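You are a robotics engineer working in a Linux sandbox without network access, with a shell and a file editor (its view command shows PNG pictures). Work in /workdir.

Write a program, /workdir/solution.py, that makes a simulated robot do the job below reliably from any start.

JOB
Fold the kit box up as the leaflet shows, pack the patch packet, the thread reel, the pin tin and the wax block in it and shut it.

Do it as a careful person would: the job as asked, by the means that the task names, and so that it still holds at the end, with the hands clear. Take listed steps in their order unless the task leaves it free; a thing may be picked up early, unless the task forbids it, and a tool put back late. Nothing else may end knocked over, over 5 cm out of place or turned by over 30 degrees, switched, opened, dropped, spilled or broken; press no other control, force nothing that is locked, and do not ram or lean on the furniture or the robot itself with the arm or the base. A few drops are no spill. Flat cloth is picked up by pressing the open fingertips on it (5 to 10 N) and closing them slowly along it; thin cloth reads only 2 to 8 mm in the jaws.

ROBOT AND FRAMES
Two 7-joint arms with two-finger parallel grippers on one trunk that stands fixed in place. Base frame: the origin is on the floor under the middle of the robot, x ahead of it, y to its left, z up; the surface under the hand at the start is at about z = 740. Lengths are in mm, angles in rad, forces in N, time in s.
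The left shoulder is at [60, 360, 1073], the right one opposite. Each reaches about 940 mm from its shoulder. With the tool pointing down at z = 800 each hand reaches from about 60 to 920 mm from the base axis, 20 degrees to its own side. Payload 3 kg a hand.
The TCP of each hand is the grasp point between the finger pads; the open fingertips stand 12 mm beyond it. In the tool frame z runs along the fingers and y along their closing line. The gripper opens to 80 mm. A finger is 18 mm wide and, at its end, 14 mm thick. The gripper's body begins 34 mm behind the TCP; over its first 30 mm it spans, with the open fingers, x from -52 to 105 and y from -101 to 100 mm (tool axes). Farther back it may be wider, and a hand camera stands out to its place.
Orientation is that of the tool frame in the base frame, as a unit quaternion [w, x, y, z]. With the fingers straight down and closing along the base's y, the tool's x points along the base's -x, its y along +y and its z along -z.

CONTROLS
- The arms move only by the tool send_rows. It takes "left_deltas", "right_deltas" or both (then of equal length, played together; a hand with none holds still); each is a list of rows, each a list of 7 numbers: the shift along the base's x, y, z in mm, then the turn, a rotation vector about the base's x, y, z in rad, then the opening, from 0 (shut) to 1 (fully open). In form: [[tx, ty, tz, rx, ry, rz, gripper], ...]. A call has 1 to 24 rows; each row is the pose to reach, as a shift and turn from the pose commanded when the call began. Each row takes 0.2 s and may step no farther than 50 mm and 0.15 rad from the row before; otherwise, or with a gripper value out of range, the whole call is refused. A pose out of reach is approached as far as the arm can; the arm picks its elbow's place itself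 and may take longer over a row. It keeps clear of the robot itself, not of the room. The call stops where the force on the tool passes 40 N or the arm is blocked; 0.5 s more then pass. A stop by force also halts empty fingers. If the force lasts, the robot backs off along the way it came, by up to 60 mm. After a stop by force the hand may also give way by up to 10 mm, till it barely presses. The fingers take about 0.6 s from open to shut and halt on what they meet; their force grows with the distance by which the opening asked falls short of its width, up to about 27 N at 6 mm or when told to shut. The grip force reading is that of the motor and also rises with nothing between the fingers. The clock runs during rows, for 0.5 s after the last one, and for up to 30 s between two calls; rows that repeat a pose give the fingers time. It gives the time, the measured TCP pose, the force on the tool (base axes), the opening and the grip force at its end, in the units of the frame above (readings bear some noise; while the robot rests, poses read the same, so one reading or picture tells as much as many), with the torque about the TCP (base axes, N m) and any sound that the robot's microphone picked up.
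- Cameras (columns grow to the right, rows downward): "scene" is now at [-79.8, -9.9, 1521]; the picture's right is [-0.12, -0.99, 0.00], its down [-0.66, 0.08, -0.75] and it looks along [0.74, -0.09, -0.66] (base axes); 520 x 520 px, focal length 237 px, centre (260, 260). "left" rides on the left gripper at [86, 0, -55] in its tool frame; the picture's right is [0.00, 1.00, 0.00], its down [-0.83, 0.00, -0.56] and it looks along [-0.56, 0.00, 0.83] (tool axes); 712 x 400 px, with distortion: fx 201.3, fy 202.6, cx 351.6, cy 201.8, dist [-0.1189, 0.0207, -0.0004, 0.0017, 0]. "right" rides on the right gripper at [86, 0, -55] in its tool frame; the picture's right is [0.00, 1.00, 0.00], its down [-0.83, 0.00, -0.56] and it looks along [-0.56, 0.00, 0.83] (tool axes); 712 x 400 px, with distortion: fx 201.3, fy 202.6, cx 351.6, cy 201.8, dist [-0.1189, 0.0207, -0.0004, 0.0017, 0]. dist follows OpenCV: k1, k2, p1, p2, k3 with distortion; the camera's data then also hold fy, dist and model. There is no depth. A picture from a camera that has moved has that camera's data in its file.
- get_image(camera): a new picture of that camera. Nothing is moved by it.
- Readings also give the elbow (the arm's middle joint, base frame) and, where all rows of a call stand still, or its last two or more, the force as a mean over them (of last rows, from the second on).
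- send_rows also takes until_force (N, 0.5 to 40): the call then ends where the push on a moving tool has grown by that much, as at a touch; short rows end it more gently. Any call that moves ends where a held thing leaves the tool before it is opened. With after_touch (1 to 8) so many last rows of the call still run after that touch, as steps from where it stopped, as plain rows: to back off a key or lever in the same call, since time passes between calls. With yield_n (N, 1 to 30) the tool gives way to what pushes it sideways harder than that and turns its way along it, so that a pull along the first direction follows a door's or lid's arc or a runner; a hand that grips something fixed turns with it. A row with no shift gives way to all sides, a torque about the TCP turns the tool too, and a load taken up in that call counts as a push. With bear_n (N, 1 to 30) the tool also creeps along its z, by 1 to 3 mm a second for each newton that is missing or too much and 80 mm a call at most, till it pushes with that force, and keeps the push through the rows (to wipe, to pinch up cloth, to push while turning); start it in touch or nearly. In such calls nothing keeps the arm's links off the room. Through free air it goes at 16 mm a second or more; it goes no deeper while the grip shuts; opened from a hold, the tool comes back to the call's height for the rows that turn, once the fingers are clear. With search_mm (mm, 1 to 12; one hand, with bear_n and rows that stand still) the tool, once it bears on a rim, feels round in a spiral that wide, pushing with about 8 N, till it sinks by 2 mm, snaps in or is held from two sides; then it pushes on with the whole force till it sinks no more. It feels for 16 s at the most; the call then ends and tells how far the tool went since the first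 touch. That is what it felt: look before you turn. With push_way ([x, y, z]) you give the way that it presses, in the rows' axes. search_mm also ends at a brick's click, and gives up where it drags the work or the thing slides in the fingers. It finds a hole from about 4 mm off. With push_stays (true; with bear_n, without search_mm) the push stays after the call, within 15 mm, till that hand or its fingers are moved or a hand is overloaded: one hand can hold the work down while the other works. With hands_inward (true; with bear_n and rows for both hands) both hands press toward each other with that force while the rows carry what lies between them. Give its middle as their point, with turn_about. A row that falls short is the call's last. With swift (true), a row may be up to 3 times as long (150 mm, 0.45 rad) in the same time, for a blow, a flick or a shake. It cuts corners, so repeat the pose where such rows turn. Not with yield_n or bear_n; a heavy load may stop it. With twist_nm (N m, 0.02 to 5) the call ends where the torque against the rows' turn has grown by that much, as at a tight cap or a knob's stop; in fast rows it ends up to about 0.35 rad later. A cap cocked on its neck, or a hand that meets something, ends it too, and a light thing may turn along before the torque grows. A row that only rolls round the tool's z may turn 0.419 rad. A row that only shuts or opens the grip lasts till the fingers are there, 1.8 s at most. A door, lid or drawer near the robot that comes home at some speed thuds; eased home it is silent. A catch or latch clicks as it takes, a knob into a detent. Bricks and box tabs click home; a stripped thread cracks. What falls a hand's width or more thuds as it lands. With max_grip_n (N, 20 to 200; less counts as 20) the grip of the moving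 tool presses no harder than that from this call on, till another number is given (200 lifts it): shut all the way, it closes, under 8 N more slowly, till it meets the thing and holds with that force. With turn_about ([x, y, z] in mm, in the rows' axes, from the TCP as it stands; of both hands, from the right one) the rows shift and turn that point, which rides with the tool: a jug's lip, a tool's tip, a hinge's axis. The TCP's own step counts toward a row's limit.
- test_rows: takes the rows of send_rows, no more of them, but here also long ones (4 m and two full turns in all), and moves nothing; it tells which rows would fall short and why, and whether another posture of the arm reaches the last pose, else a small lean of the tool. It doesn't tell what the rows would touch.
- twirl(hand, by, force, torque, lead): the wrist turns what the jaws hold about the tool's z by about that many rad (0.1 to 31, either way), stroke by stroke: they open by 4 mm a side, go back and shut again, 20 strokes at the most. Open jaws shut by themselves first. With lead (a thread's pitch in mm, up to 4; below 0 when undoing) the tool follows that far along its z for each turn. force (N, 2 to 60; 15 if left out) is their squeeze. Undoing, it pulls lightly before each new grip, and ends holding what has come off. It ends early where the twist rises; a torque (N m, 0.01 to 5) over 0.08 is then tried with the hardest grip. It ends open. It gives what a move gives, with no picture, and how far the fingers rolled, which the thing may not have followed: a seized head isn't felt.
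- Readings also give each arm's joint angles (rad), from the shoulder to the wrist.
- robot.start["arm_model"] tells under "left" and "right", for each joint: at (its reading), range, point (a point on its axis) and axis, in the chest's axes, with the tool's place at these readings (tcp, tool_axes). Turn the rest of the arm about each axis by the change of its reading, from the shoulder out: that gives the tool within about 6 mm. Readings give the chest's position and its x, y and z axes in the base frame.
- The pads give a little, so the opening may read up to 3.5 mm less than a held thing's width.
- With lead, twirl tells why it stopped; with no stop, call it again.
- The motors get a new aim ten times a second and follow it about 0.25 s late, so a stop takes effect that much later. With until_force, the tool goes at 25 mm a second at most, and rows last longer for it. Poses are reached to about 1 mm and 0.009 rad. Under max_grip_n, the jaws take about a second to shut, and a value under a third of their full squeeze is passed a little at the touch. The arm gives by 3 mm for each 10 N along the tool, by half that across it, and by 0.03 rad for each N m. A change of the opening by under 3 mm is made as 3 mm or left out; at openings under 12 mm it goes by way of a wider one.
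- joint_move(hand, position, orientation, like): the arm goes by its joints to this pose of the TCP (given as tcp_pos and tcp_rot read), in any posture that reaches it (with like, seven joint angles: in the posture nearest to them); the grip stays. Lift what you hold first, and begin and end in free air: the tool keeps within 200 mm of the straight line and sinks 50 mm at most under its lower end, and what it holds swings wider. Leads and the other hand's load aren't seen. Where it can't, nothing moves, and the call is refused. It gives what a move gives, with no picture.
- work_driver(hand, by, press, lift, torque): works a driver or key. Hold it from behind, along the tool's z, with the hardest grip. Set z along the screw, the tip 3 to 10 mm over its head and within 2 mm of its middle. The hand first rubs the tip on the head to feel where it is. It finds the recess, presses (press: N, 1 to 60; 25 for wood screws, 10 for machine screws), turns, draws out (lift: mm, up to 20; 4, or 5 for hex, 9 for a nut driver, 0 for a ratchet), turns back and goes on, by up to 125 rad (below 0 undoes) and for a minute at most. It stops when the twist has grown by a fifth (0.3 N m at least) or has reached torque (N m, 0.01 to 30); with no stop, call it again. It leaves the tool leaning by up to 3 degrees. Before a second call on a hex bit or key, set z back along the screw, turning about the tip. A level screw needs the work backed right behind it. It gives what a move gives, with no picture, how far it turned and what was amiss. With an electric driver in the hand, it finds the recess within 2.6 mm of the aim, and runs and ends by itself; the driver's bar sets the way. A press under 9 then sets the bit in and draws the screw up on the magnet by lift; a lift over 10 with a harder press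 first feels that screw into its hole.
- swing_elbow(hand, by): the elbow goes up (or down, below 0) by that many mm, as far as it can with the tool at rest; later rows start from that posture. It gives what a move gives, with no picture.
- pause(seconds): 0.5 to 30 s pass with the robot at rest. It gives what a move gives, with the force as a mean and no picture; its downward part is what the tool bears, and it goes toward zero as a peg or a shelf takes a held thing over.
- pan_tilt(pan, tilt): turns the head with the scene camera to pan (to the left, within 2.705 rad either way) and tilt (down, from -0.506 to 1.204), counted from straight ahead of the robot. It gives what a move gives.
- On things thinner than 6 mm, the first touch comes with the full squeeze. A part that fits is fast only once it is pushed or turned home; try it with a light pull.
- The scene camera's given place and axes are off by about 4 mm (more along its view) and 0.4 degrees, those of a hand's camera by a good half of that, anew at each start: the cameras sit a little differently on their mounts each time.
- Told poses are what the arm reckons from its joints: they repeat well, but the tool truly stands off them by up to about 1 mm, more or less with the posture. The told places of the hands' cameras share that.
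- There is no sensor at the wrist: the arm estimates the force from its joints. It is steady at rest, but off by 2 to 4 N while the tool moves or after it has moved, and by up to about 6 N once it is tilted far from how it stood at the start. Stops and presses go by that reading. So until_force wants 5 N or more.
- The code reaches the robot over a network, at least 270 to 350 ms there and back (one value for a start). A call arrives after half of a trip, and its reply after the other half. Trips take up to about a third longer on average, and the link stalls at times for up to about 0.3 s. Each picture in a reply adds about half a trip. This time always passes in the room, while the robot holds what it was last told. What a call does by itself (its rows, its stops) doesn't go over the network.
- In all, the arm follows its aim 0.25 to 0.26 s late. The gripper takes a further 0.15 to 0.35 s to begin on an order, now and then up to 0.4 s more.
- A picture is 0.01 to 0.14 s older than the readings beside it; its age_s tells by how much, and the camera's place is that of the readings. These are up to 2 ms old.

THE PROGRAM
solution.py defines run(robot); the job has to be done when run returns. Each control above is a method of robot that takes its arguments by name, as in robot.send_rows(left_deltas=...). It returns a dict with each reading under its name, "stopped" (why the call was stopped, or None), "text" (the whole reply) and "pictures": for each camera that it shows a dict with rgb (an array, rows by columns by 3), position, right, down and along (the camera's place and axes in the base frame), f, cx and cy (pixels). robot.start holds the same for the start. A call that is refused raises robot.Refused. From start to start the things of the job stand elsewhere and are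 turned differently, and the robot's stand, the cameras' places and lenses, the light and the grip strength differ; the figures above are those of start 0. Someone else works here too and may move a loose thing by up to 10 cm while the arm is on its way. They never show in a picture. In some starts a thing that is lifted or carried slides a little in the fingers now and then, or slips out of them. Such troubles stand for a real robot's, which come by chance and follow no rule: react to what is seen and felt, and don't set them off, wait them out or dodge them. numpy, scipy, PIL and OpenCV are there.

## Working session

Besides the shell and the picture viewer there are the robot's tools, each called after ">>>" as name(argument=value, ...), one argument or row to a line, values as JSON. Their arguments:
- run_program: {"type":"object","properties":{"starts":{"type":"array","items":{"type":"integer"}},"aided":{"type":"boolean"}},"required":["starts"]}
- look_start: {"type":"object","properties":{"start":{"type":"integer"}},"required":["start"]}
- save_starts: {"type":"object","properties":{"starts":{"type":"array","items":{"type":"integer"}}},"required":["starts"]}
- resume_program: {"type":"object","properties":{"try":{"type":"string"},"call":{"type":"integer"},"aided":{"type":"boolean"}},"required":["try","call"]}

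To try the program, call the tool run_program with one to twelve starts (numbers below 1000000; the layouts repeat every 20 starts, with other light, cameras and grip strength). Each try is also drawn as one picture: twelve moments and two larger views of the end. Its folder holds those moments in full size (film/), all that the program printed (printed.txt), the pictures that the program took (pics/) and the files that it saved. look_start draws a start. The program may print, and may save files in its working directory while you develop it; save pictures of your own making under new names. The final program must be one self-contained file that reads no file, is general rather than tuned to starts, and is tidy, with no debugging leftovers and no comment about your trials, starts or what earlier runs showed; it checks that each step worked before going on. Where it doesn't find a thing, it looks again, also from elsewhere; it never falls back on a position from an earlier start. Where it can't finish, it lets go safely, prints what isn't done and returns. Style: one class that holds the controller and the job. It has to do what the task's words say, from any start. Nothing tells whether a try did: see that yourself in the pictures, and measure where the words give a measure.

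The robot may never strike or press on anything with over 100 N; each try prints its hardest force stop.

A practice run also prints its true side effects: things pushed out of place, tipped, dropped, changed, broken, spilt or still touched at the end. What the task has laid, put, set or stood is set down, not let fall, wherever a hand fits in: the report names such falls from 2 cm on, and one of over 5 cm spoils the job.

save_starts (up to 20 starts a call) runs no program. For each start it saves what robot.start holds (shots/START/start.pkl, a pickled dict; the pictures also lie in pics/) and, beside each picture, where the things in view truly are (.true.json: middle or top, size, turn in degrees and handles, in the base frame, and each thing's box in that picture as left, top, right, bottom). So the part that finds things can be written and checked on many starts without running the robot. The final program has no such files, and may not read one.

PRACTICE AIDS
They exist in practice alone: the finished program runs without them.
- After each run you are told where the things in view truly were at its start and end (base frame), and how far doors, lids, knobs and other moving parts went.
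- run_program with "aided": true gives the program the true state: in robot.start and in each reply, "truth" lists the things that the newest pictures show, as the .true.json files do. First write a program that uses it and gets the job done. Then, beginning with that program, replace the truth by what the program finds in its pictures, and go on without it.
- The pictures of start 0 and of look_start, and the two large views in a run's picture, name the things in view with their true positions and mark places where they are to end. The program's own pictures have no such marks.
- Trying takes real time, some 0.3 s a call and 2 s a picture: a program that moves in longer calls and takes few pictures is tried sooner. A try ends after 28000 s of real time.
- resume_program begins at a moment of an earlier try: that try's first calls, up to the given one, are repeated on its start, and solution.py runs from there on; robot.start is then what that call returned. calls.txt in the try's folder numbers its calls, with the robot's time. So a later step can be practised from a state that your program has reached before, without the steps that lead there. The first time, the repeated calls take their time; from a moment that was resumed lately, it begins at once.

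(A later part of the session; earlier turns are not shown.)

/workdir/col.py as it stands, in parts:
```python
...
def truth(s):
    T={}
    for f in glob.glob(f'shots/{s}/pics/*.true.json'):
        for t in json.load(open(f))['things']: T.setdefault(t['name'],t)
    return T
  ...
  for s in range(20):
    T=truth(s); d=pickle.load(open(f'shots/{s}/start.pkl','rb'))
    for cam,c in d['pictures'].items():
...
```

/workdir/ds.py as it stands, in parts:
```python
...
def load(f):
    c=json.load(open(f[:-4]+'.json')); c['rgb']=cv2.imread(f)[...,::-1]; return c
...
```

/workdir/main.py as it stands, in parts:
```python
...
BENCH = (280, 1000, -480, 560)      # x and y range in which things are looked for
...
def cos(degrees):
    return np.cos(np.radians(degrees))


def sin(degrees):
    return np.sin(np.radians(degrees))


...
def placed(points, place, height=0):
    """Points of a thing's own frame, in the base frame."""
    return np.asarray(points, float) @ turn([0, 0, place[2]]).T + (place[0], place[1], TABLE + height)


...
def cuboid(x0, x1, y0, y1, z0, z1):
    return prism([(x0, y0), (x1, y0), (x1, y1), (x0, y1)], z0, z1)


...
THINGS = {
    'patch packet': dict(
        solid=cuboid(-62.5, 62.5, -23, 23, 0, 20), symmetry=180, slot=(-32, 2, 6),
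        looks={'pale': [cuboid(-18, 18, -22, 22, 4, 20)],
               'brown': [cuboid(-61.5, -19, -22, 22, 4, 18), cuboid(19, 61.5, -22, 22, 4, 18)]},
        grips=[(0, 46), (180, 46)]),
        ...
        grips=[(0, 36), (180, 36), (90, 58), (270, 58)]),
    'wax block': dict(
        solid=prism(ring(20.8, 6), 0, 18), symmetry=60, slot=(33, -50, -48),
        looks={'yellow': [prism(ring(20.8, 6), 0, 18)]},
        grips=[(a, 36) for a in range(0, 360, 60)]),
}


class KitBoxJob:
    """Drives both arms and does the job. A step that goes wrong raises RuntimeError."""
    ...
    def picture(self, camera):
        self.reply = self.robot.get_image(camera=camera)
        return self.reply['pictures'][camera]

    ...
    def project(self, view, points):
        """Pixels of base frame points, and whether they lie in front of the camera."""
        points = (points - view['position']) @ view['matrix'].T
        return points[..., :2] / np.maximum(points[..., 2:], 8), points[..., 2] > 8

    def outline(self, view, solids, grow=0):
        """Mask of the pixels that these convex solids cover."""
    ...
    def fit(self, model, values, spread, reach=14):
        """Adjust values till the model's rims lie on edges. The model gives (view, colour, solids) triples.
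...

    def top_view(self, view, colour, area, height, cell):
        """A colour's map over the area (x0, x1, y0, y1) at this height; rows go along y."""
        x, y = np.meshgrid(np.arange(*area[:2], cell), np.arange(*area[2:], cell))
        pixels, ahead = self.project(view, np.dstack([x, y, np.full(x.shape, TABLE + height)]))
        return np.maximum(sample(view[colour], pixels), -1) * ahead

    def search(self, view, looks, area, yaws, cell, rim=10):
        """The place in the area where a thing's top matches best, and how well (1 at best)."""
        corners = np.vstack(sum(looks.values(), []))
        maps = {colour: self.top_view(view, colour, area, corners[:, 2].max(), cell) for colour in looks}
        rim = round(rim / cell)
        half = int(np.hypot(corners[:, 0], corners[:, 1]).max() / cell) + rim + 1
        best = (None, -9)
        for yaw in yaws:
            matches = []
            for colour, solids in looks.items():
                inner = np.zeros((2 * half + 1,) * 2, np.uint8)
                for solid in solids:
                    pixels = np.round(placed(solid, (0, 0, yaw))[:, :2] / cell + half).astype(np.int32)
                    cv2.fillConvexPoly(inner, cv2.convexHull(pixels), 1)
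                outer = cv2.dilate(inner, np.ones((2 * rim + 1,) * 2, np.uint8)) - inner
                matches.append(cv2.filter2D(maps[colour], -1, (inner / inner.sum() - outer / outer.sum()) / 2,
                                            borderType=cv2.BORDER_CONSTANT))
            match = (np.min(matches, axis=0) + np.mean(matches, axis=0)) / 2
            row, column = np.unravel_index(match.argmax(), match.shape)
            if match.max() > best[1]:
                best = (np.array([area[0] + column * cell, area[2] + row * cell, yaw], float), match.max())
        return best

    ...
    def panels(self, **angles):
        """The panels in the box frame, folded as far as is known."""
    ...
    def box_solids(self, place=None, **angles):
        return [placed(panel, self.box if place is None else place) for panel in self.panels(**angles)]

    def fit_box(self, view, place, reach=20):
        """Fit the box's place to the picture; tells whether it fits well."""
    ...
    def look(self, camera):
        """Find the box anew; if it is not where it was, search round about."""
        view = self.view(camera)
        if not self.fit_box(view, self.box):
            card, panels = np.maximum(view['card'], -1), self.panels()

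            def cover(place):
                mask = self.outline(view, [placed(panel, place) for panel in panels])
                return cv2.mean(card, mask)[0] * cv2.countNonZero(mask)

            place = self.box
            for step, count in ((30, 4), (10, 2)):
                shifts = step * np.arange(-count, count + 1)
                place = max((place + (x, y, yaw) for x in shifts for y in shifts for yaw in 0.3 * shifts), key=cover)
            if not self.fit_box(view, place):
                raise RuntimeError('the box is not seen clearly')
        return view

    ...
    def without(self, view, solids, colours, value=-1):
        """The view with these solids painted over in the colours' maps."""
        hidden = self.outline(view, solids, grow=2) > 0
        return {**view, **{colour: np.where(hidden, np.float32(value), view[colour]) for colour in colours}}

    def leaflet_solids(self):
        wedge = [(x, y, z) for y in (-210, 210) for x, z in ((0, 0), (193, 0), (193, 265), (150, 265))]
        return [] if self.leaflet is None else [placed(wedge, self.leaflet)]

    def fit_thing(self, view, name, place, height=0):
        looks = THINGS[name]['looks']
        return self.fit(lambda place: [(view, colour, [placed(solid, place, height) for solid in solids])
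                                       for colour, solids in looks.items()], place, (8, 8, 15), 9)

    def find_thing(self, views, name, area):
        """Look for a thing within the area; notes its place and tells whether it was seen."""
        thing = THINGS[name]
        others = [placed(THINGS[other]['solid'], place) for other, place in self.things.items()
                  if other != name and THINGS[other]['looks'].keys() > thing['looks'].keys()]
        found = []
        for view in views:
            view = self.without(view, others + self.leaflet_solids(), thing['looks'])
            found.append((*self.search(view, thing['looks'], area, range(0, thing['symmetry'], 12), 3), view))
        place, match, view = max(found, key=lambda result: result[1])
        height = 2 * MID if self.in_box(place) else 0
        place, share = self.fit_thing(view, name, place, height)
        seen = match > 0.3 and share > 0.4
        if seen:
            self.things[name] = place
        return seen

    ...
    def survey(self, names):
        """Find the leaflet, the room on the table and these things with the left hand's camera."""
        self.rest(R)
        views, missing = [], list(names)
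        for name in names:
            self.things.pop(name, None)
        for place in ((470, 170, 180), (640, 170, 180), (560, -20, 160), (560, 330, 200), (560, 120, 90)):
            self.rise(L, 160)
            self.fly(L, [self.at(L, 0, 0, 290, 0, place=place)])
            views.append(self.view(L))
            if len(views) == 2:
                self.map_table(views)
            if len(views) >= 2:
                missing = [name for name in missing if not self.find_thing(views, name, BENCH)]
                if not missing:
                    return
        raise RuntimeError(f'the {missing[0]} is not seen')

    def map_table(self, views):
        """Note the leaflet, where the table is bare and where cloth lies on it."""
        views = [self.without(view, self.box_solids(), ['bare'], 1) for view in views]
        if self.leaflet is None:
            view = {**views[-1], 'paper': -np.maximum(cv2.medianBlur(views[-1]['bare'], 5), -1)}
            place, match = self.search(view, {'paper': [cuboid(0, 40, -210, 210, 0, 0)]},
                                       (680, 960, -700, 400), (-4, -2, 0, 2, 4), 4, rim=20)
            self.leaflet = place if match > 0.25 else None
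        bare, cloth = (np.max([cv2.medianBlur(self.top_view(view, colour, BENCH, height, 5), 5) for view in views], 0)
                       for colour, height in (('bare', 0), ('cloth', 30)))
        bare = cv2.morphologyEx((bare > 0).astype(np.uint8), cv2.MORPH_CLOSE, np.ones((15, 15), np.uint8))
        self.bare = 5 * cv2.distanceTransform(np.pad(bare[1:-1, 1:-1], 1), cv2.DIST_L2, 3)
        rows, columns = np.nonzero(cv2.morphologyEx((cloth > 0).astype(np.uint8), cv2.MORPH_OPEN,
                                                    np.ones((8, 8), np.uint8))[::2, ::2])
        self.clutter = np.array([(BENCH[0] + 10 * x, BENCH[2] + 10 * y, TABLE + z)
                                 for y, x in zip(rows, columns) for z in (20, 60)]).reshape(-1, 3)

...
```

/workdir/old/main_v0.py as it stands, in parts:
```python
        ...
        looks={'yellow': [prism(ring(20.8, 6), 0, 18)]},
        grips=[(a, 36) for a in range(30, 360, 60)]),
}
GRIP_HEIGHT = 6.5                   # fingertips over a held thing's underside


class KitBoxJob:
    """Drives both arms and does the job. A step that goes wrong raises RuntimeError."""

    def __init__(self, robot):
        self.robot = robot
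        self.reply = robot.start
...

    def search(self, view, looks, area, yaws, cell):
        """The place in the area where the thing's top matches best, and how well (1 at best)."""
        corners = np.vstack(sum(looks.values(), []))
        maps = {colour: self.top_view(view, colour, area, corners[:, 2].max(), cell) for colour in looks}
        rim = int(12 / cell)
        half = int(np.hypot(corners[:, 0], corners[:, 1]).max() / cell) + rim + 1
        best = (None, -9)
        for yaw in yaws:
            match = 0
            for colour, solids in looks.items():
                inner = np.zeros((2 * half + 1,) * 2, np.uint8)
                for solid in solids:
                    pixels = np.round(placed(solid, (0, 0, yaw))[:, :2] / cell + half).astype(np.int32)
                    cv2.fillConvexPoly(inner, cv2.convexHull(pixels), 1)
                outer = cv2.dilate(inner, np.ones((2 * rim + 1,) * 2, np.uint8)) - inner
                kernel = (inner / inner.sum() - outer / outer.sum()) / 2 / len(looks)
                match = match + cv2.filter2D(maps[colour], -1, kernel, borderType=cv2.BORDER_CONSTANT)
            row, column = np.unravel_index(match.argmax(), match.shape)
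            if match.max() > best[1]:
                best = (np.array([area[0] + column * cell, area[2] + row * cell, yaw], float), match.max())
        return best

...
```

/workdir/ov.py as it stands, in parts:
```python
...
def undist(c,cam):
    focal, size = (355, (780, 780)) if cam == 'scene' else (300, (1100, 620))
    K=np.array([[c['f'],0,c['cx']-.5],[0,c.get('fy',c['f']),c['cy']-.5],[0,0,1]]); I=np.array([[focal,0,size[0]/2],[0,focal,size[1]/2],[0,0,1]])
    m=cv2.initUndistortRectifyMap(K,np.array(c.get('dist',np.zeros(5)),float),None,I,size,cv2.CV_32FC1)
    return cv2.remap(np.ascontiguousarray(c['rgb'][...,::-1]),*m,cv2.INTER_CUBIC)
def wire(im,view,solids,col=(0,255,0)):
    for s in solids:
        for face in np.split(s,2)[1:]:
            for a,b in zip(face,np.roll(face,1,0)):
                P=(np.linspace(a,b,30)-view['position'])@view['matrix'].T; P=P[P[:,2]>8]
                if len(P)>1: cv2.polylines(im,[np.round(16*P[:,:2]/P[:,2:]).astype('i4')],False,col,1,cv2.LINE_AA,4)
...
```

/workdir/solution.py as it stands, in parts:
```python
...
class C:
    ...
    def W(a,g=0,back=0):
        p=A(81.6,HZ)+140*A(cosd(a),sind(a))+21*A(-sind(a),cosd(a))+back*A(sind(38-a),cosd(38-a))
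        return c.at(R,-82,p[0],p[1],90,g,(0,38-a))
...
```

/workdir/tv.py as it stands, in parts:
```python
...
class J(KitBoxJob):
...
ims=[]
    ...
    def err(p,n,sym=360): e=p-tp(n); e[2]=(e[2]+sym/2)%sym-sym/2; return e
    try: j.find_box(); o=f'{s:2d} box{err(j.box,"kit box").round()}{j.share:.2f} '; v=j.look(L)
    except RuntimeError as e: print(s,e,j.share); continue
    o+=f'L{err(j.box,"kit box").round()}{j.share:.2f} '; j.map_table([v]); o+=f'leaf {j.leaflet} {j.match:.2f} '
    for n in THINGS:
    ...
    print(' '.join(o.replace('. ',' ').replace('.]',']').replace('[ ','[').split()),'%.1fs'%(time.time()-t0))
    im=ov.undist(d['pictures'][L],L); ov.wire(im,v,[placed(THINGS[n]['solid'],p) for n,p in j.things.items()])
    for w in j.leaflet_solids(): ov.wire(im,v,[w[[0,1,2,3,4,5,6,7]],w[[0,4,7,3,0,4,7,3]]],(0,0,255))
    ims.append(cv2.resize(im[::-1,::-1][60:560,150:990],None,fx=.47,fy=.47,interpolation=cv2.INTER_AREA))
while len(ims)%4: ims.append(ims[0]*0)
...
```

View /workdir/v/a.png

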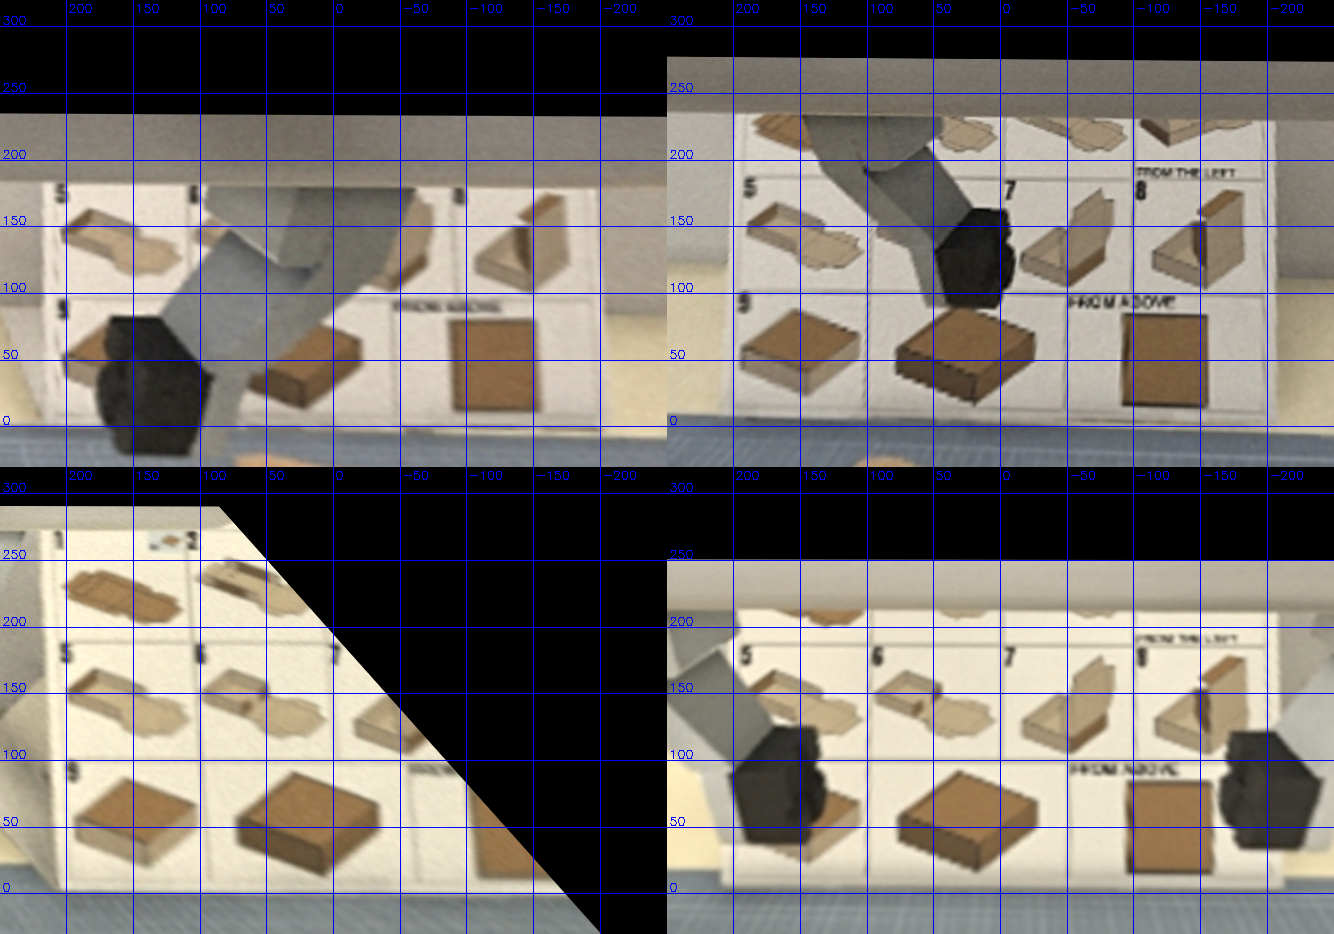

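```bash
cd /workdir && python3 - <<'E'
s=open('main.py').read()
def rep(a,b):
    global s
    assert s.count(a)==1,(s.count(a),a); s=s.replace(a,b)
rep("grips=[(a, 36) for a in range(0, 360, 60)]),\n}\n","""grips=[(a, 36) for a in range(30, 360, 60)]),
}

# The leaflet leans on a stand; it is known by the three brown figures in its lowest row.
LEAFLET_STAND = np.array([(x, y, z) for y in (-212, 212) for x, z in ((0, 0), (193, 0), (135, 265), (125, 265))], float)
LEAFLET_FIGURES = [np.array([(up * sin(27), y, up * cos(27)) for y, up in figure]) for figure in (
    [(195, 60), (154, 87), (105, 66), (145, 38)],
    [(77, 58), (32, 91), (-28, 67), (-26, 50), (17, 16), (76, 42)],
    [(-93, 14), (-93, 83), (-157, 83), (-157, 14)])]
""")
rep('''            card, panels = np.maximum(view['card'], -1), self.panels()

            def cover(place):
                mask = self.outline(view, [placed(panel, place) for panel in panels])
                return cv2.mean(card, mask)[0] * cv2.countNonZero(mask)

            place = self.box
            for step, count in ((30, 4), (10, 2)):
                shifts = step * np.arange(-count, count + 1)
                place = max((place + (x, y, yaw) for x in shifts for y in shifts for yaw in 0.3 * shifts), key=cover)
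            if not self.fit_box(view, place):
''','''            if not self.fit_box(view, self.best_cover(view, self.panels(), self.box, (120, 120, 30))):
''')
rep('''    def top_view(self''','''    def best_cover(self, view, solids, place, span):
        """The place, within this span of the given one, where the solids cover most card."""
        card = np.maximum(view['card'], -1)

        def cover(place):
            mask = self.outline(view, [placed(solid, place) for solid in solids])
            return cv2.mean(card, mask)[0] * cv2.countNonZero(mask)

        for steps in ((30, 30, 10), (10, 10, 3)):
            x, y, yaw = (step * np.arange(-(half // step), half // step + 1) for half, step in zip(span, steps))
            place = max(place + np.array(np.meshgrid(x, y, yaw)).reshape(3, -1).T, key=cover)
            span = (20, 20, 6)
        return place

    def top_view(self''')
rep('''        wedge = [(x, y, z) for y in (-210, 210) for x, z in ((0, 0), (193, 0), (193, 265), (150, 265))]
        return [] if self.leaflet is None else [placed(wedge, self.leaflet)]
''','''        return [] if self.leaflet is None else [placed(LEAFLET_STAND, self.leaflet)]

    def find_leaflet(self, views):
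        views = [self.without(view, self.box_solids(), ['card'], 0) for view in views]
        place = self.best_cover(views[-1], LEAFLET_FIGURES, np.array([820, -200, 0]), (120, 270, 0))
        place, share = self.fit(lambda place: [(view, 'card', [placed(figure, place) for figure in LEAFLET_FIGURES])
                                               for view in views], place, (10, 10, 2), 9)
        self.leaflet = place if share > 0.35 else None
''')
rep('''        """Note the leaflet, where the table is bare and where cloth lies on it."""
        views = [self.without(view, self.box_solids(), ['bare'], 1) for view in views]
        if self.leaflet is None:
            view = {**views[-1], 'paper': -np.maximum(cv2.medianBlur(views[-1]['bare'], 5), -1)}
            place, match = self.search(view, {'paper': [cuboid(0, 40, -210, 210, 0, 0)]},
                                       (680, 960, -700, 400), (-4, -2, 0, 2, 4), 4, rim=20)
            self.leaflet = place if match > 0.25 else None
''','''        """Note where the table is bare and where cloth lies on it."""
''')
rep('''            if len(views) == 2:
                self.map_table(views)
            if len(views) >= 2:
''','''            if len(views) >= 2:
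                if self.leaflet is None:
                    self.find_leaflet(views)
                self.map_table(views)
''')
rep('''        place, share = self.fit_thing(view, name, place, height)
''','''        place, share = max((self.fit_thing(view, name, place + (0, 0, yaw), height) for yaw in (0, -20, 20)),
                           key=lambda result: result[1])
''')
rep("def search(self, view, looks, area, yaws, cell, rim=10):","def search(self, view, looks, area, yaws, cell):")
rep("rim = round(rim / cell)","rim = round(10 / cell)")
open('main.py','w').write(s)
t=open('tv.py').read().replace("j.map_table([v]); o+=f'leaf {j.leaflet} {j.match:.2f} '","j.map_table([v]); j.find_leaflet([v]); o+=f'leaf {j.leaflet} {j.share:.2f} '").replace("box{err(j.box,\"kit box\").round()}{j.share:.2f} ","").replace("o+=f'L{err(j.box,\"kit box\").round()}{j.share:.2f} ';","").replace("ims=[]","ims=[]; W={}").replace("    im=ov.undist","    W[s]=dict(leaflet=j.leaflet,bare=j.bare,clutter=j.clutter); pickle.dump(W,open('world.pkl','wb'))\n    im=ov.undist")
t=t.replace("    ims.append(cv2","    for p in j.project(v,j.clutter[::2])[0]: cv2.circle(im,tuple(p.astype(int)),1,(255,0,255),-1)\n    r,c=np.nonzero(j.bare[::3,::3]>30)\n    for p in j.project(v,np.c_[BENCH[0]+15*c,BENCH[2]+15*r,0*r+740])[0]: cv2.circle(im,tuple(p.astype(int)),1,(255,0,0),-1)\n    ims.append(cv2")
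open('tv.py','w').write(t)
E
python3 tv.py | sed 's/pat.*pin/pin/'
```

```text
  File "/workdir/tv.py", line 21
    j.map_table([v]); j.find_leaflet([v]); o+=f'leaf {j.leaflet} {j.share:.2f} '
IndentationError: unexpected indent
```

View /workdir/v/a.png

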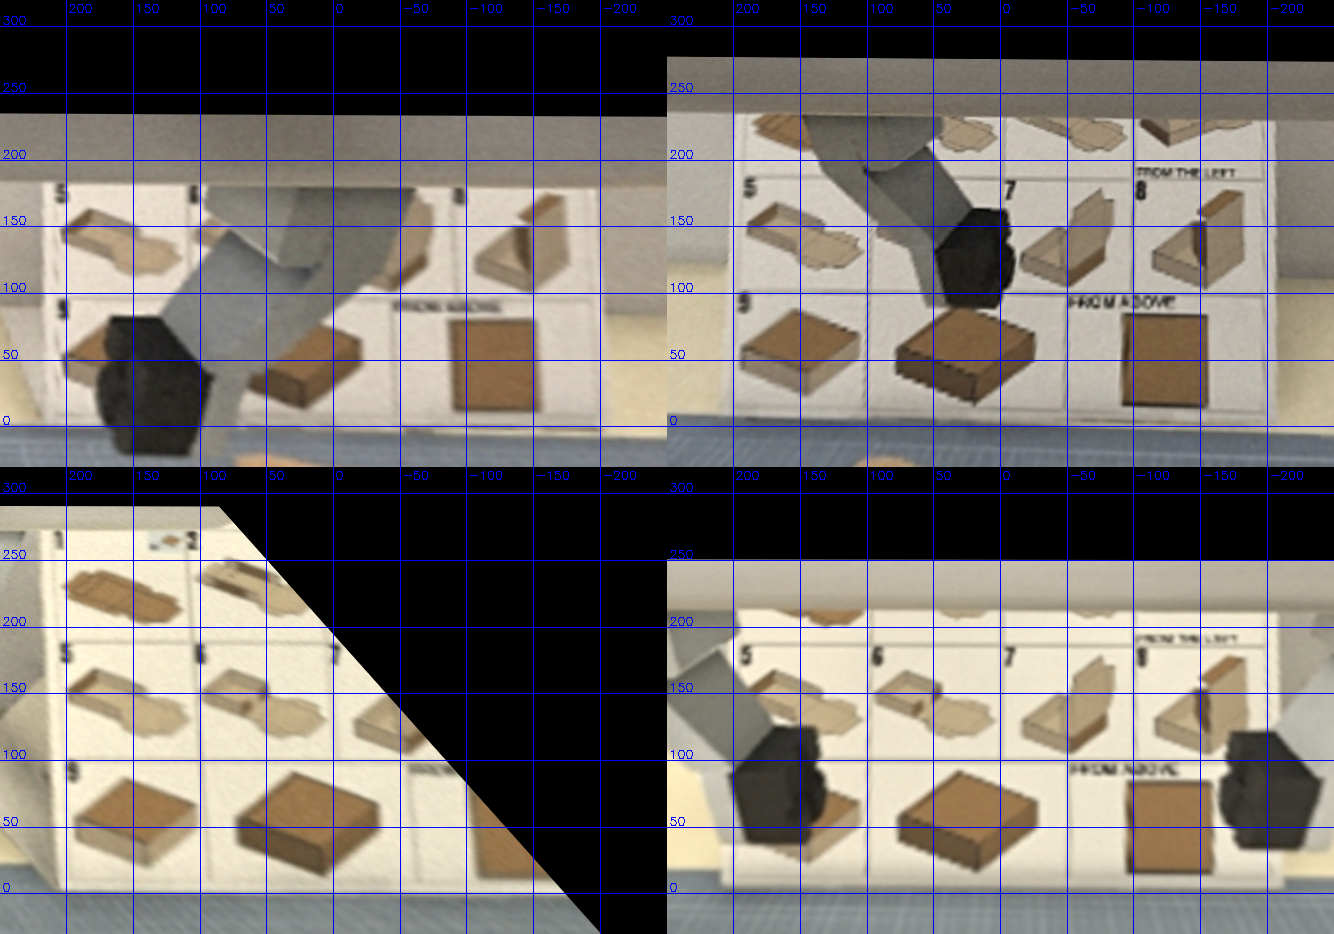

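```bash
cd /workdir && sed -i 's/^     j.map_table/    j.map_table/' tv.py && python3 tv.py | sed 's/pat.*pin/pin/'
```

```text
0 leaf [781.9 -285 3.3] 0.82 pin[-3 -3 -0]0.9/0.6 wax-0.2/0.0 1.1s
1 leaf [842.6 -222.1 0.4] 0.94 pin[-2 1 -1]0.8/1.0 wax-0.2/0.1 1.0s
2 leaf [894.2 -286.4 -1.3] 0.99 pin[-1 0 -1]0.8/1.0 wax[-0 -2 14]0.8/0.6 0.9s
3 leaf [830.4 -255.9 -6.3] 0.97 pin[-1 -1 -1]0.7/1.0 wax[1 -2 -1]0.8/1.0 1.0s
4 leaf [787.6 -190.3 0.5] 0.99 pin[-5 -1 -3]0.8/1.0 wax[0 -1 11]0.8/0.8 0.9s
5 leaf [837 -80.4 -1.4] 0.92 pin[5 0 0]0.7/1.0 wax[4 1 -2]0.8/0.9 1.0s
6 leaf [789.1 -218 1.7] 0.90 pin[-6 1 -0]0.8/0.9 wax[-5 0 3]0.8/0.9 0.9s
7 leaf [741.2 -361.3 2.1] 0.83 pin[-2 4 0]0.8/0.8 wax[-1 -0 -2]0.8/0.5 0.9s
8 leaf [775.1 -340.1 0.6] 0.85 pin[-2 -1 0]0.5/0.3 wax[-2 0 -3]0.8/0.6 1.0s
9 leaf [829.9 -92.6 -5.1] 0.88 pin[-1 1 -2]0.8/0.7 wax[-4 0 -21]0.8/0.6 1.0s
10 leaf [792 -39.9 2.7] 0.93 pin[-5 5 -0]0.7/1.0 wax[-4 5 14]0.8/0.7 1.0s
11 leaf [858.5 -77.3 0.9] 0.94 pin[2 -0 -1]0.8/1.0 wax[3 -1 -4]0.8/1.0 0.9s
12 leaf [822.7 -269.4 -4.5] 0.92 pin[-3 0 1]0.9/1.0 wax[0 -0 -6]0.8/0.7 0.9s
13 leaf [777.2 -258.3 1.1] 0.89 pin[-7 -0 1]0.8/0.7 wax[-5 -1 -3]0.8/0.7 0.9s
14 leaf [846.1 -197 -0.6] 0.96 pin[6 3 -0]0.4/1.0 wax[-1 5 6]0.8/0.5 1.0s
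15 leaf [791.5 -95.7 1.9] 0.97 pin[-1 2 -0]0.8/1.0 wax[-2 3 16]0.8/0.7 0.9s
16 leaf [772.4 -192.9 3.4] 0.98 pin[-3 -2 -1]0.8/1.0 wax[-2 -1 -2]0.7/0.6 1.0s
17 leaf [795 -343 1.8] 0.94 pin[-5 8 7]0.8/1.0 wax[-2 5 7]0.8/0.7 0.9s
18 leaf [759.6 -108.1 -11.5] 0.97 pin[-5 4 -0]0.8/1.0 wax[-3 3 16]0.8/0.6 0.9s
19 leaf [787.2 -295 -3.6] 0.97 pin[-0 -2 0]0.8/1.0 wax[ 1 -0 -10]0.8/0.6 0.9s
```

View /workdir/v/a.png

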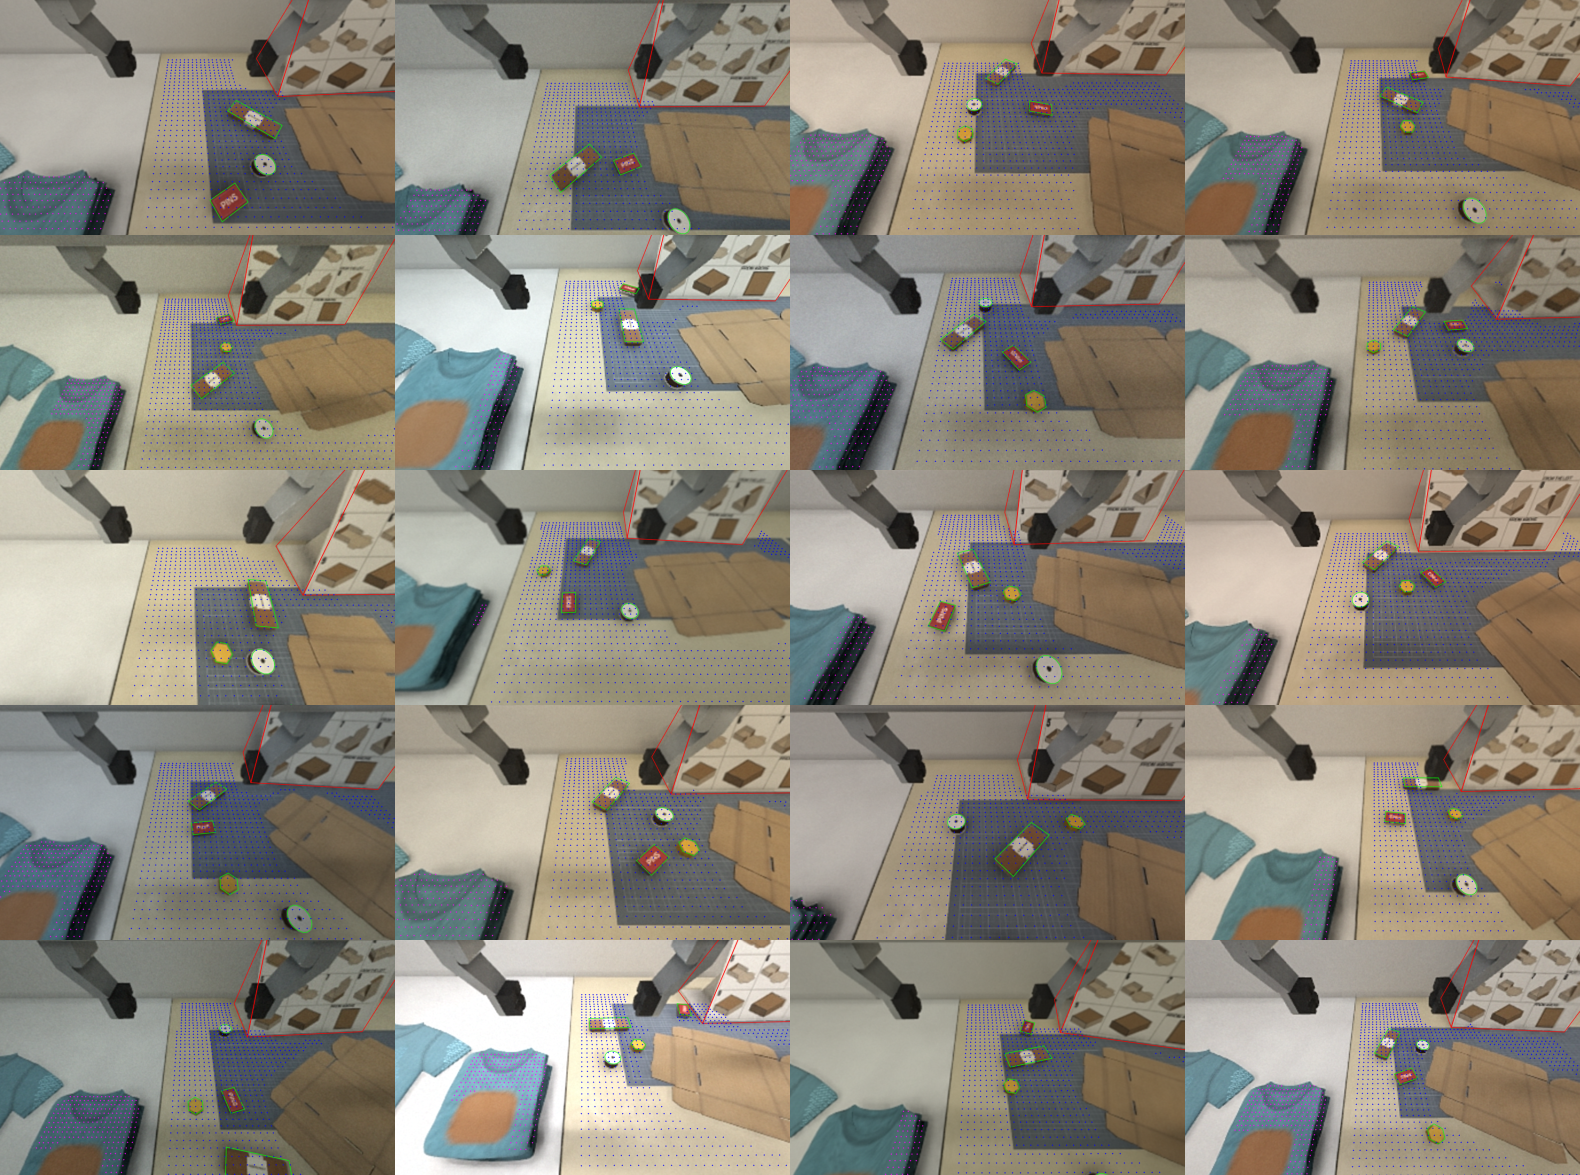

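```bash
cd /workdir && python3 - <<'E'
import pickle,cv2,numpy as np,ov,ds
from main import *
from col import truth
rows=[]
for n,starts in (('wax block',(6,12,19,8,13,9)),('pin tin',(0,8,13,10,6,17)),('patch packet',(14,8,0,1,13,18))):
  ims=[];ms=[]
  for s in starts:
    T=truth(s); d=pickle.load(open(f'shots/{s}/start.pkl','rb')); j=KitBoxJob(ds.Rb(d)); b=T['kit box']; j.box=np.array([*b['centre'][:2],b['yaw']],float); v=j.view(L); im=ov.undist(d['pictures'][L],L)
    p=np.array([*T[n]['centre'][:2],T[n]['yaw']],float); q,sh=j.fit_thing(v,n,p); c=j.project(v,placed([(0,0,10)],q))[0][0]; h=30 if n!='patch packet' else 60; k=240/(2*h)
    M=np.array([[k,0,-k*(c[0]-h)],[0,k,-k*(c[1]-h)]]); o=cv2.warpAffine(im,M,(240,240),flags=cv2.INTER_CUBIC)
    col=list(THINGS[n]['looks'])[-1]; m=cv2.cvtColor(cv2.warpAffine(((np.maximum(v[col],-2)+2)*85).astype('u1'),M,(240,240),flags=cv2.INTER_CUBIC),8)
    v2={**v,'matrix':np.vstack([M,[0,0,1]])@v['matrix']}; ov.wire(m,v2,[placed(x,q) for x in THINGS[n]['looks'][col]],(0,0,255))
    cv2.putText(o,f'{s} {sh:.2f} {(q-p).round()}',(2,12),0,.45,(0,0,255)); ims.append(o); ms.append(m)
  rows+=[np.hstack(ims),np.hstack(ms)]
cv2.imwrite('v/a.png',np.vstack(rows))
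E
```

```text
(no output)
```

View /workdir/v/a.png

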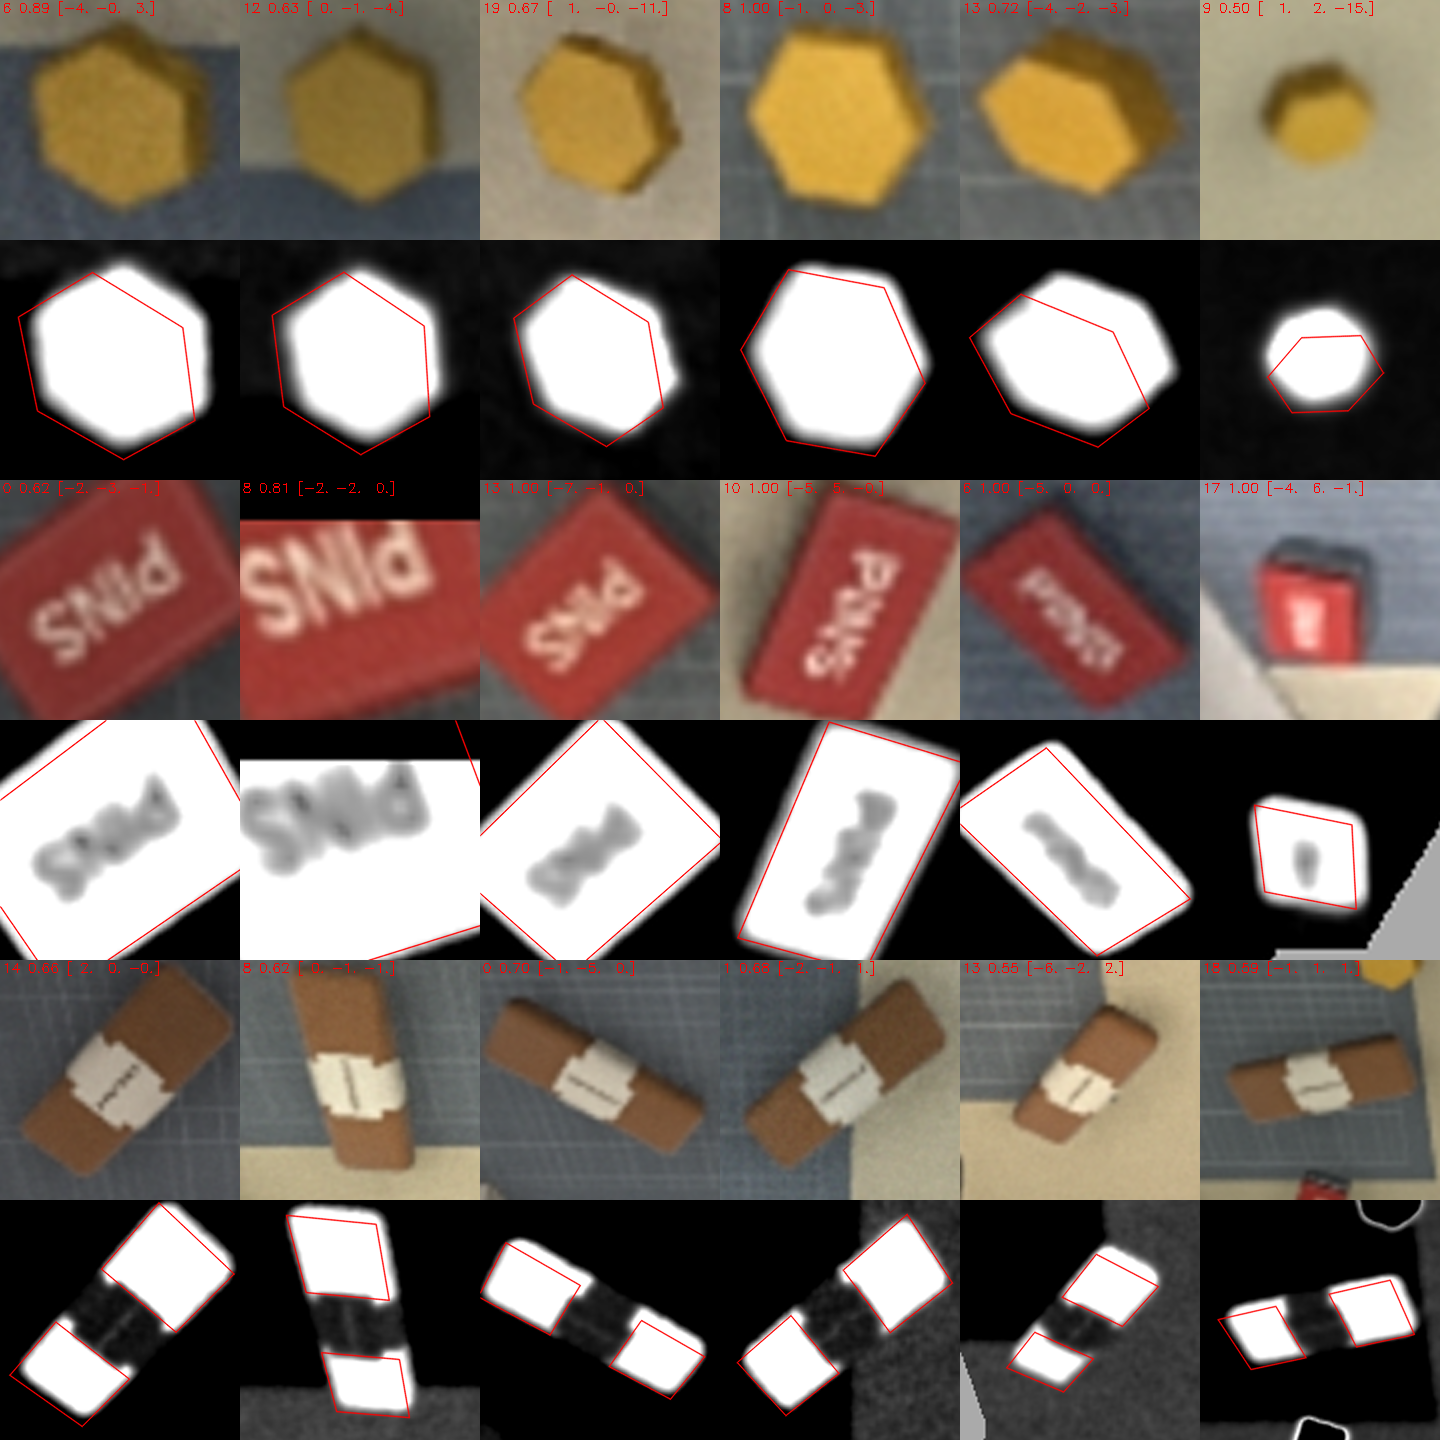

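```bash
cd /workdir && ls && wc -l *.py old/*.py
```

```text
L
bundle.py
col.py
ds.py
eg.py
kin.py
m.py
main.py
old
ov.py
pics
rect.py
runs
shots
solution.py
start0
tv.py
v
world.pkl
    42 bundle.py
    30 col.py
    29 ds.py
    62 eg.py
    84 kin.py
    25 m.py
  1235 main.py
    21 ov.py
    25 rect.py
   223 solution.py
    33 tv.py
    65 old/base.py
    94 old/core.py
   226 old/dev037.py
   223 old/dev038.py
    31 old/e1.py
    13 old/e2.py
    39 old/fake.py
    12 old/fall.py
    15 old/geo.py
   520 old/main_v0.py
   116 old/ops.py
     9 old/sn.py
    58 old/srch.py
    11 old/tab.py
    11 old/tabl.py
  3252 total
```

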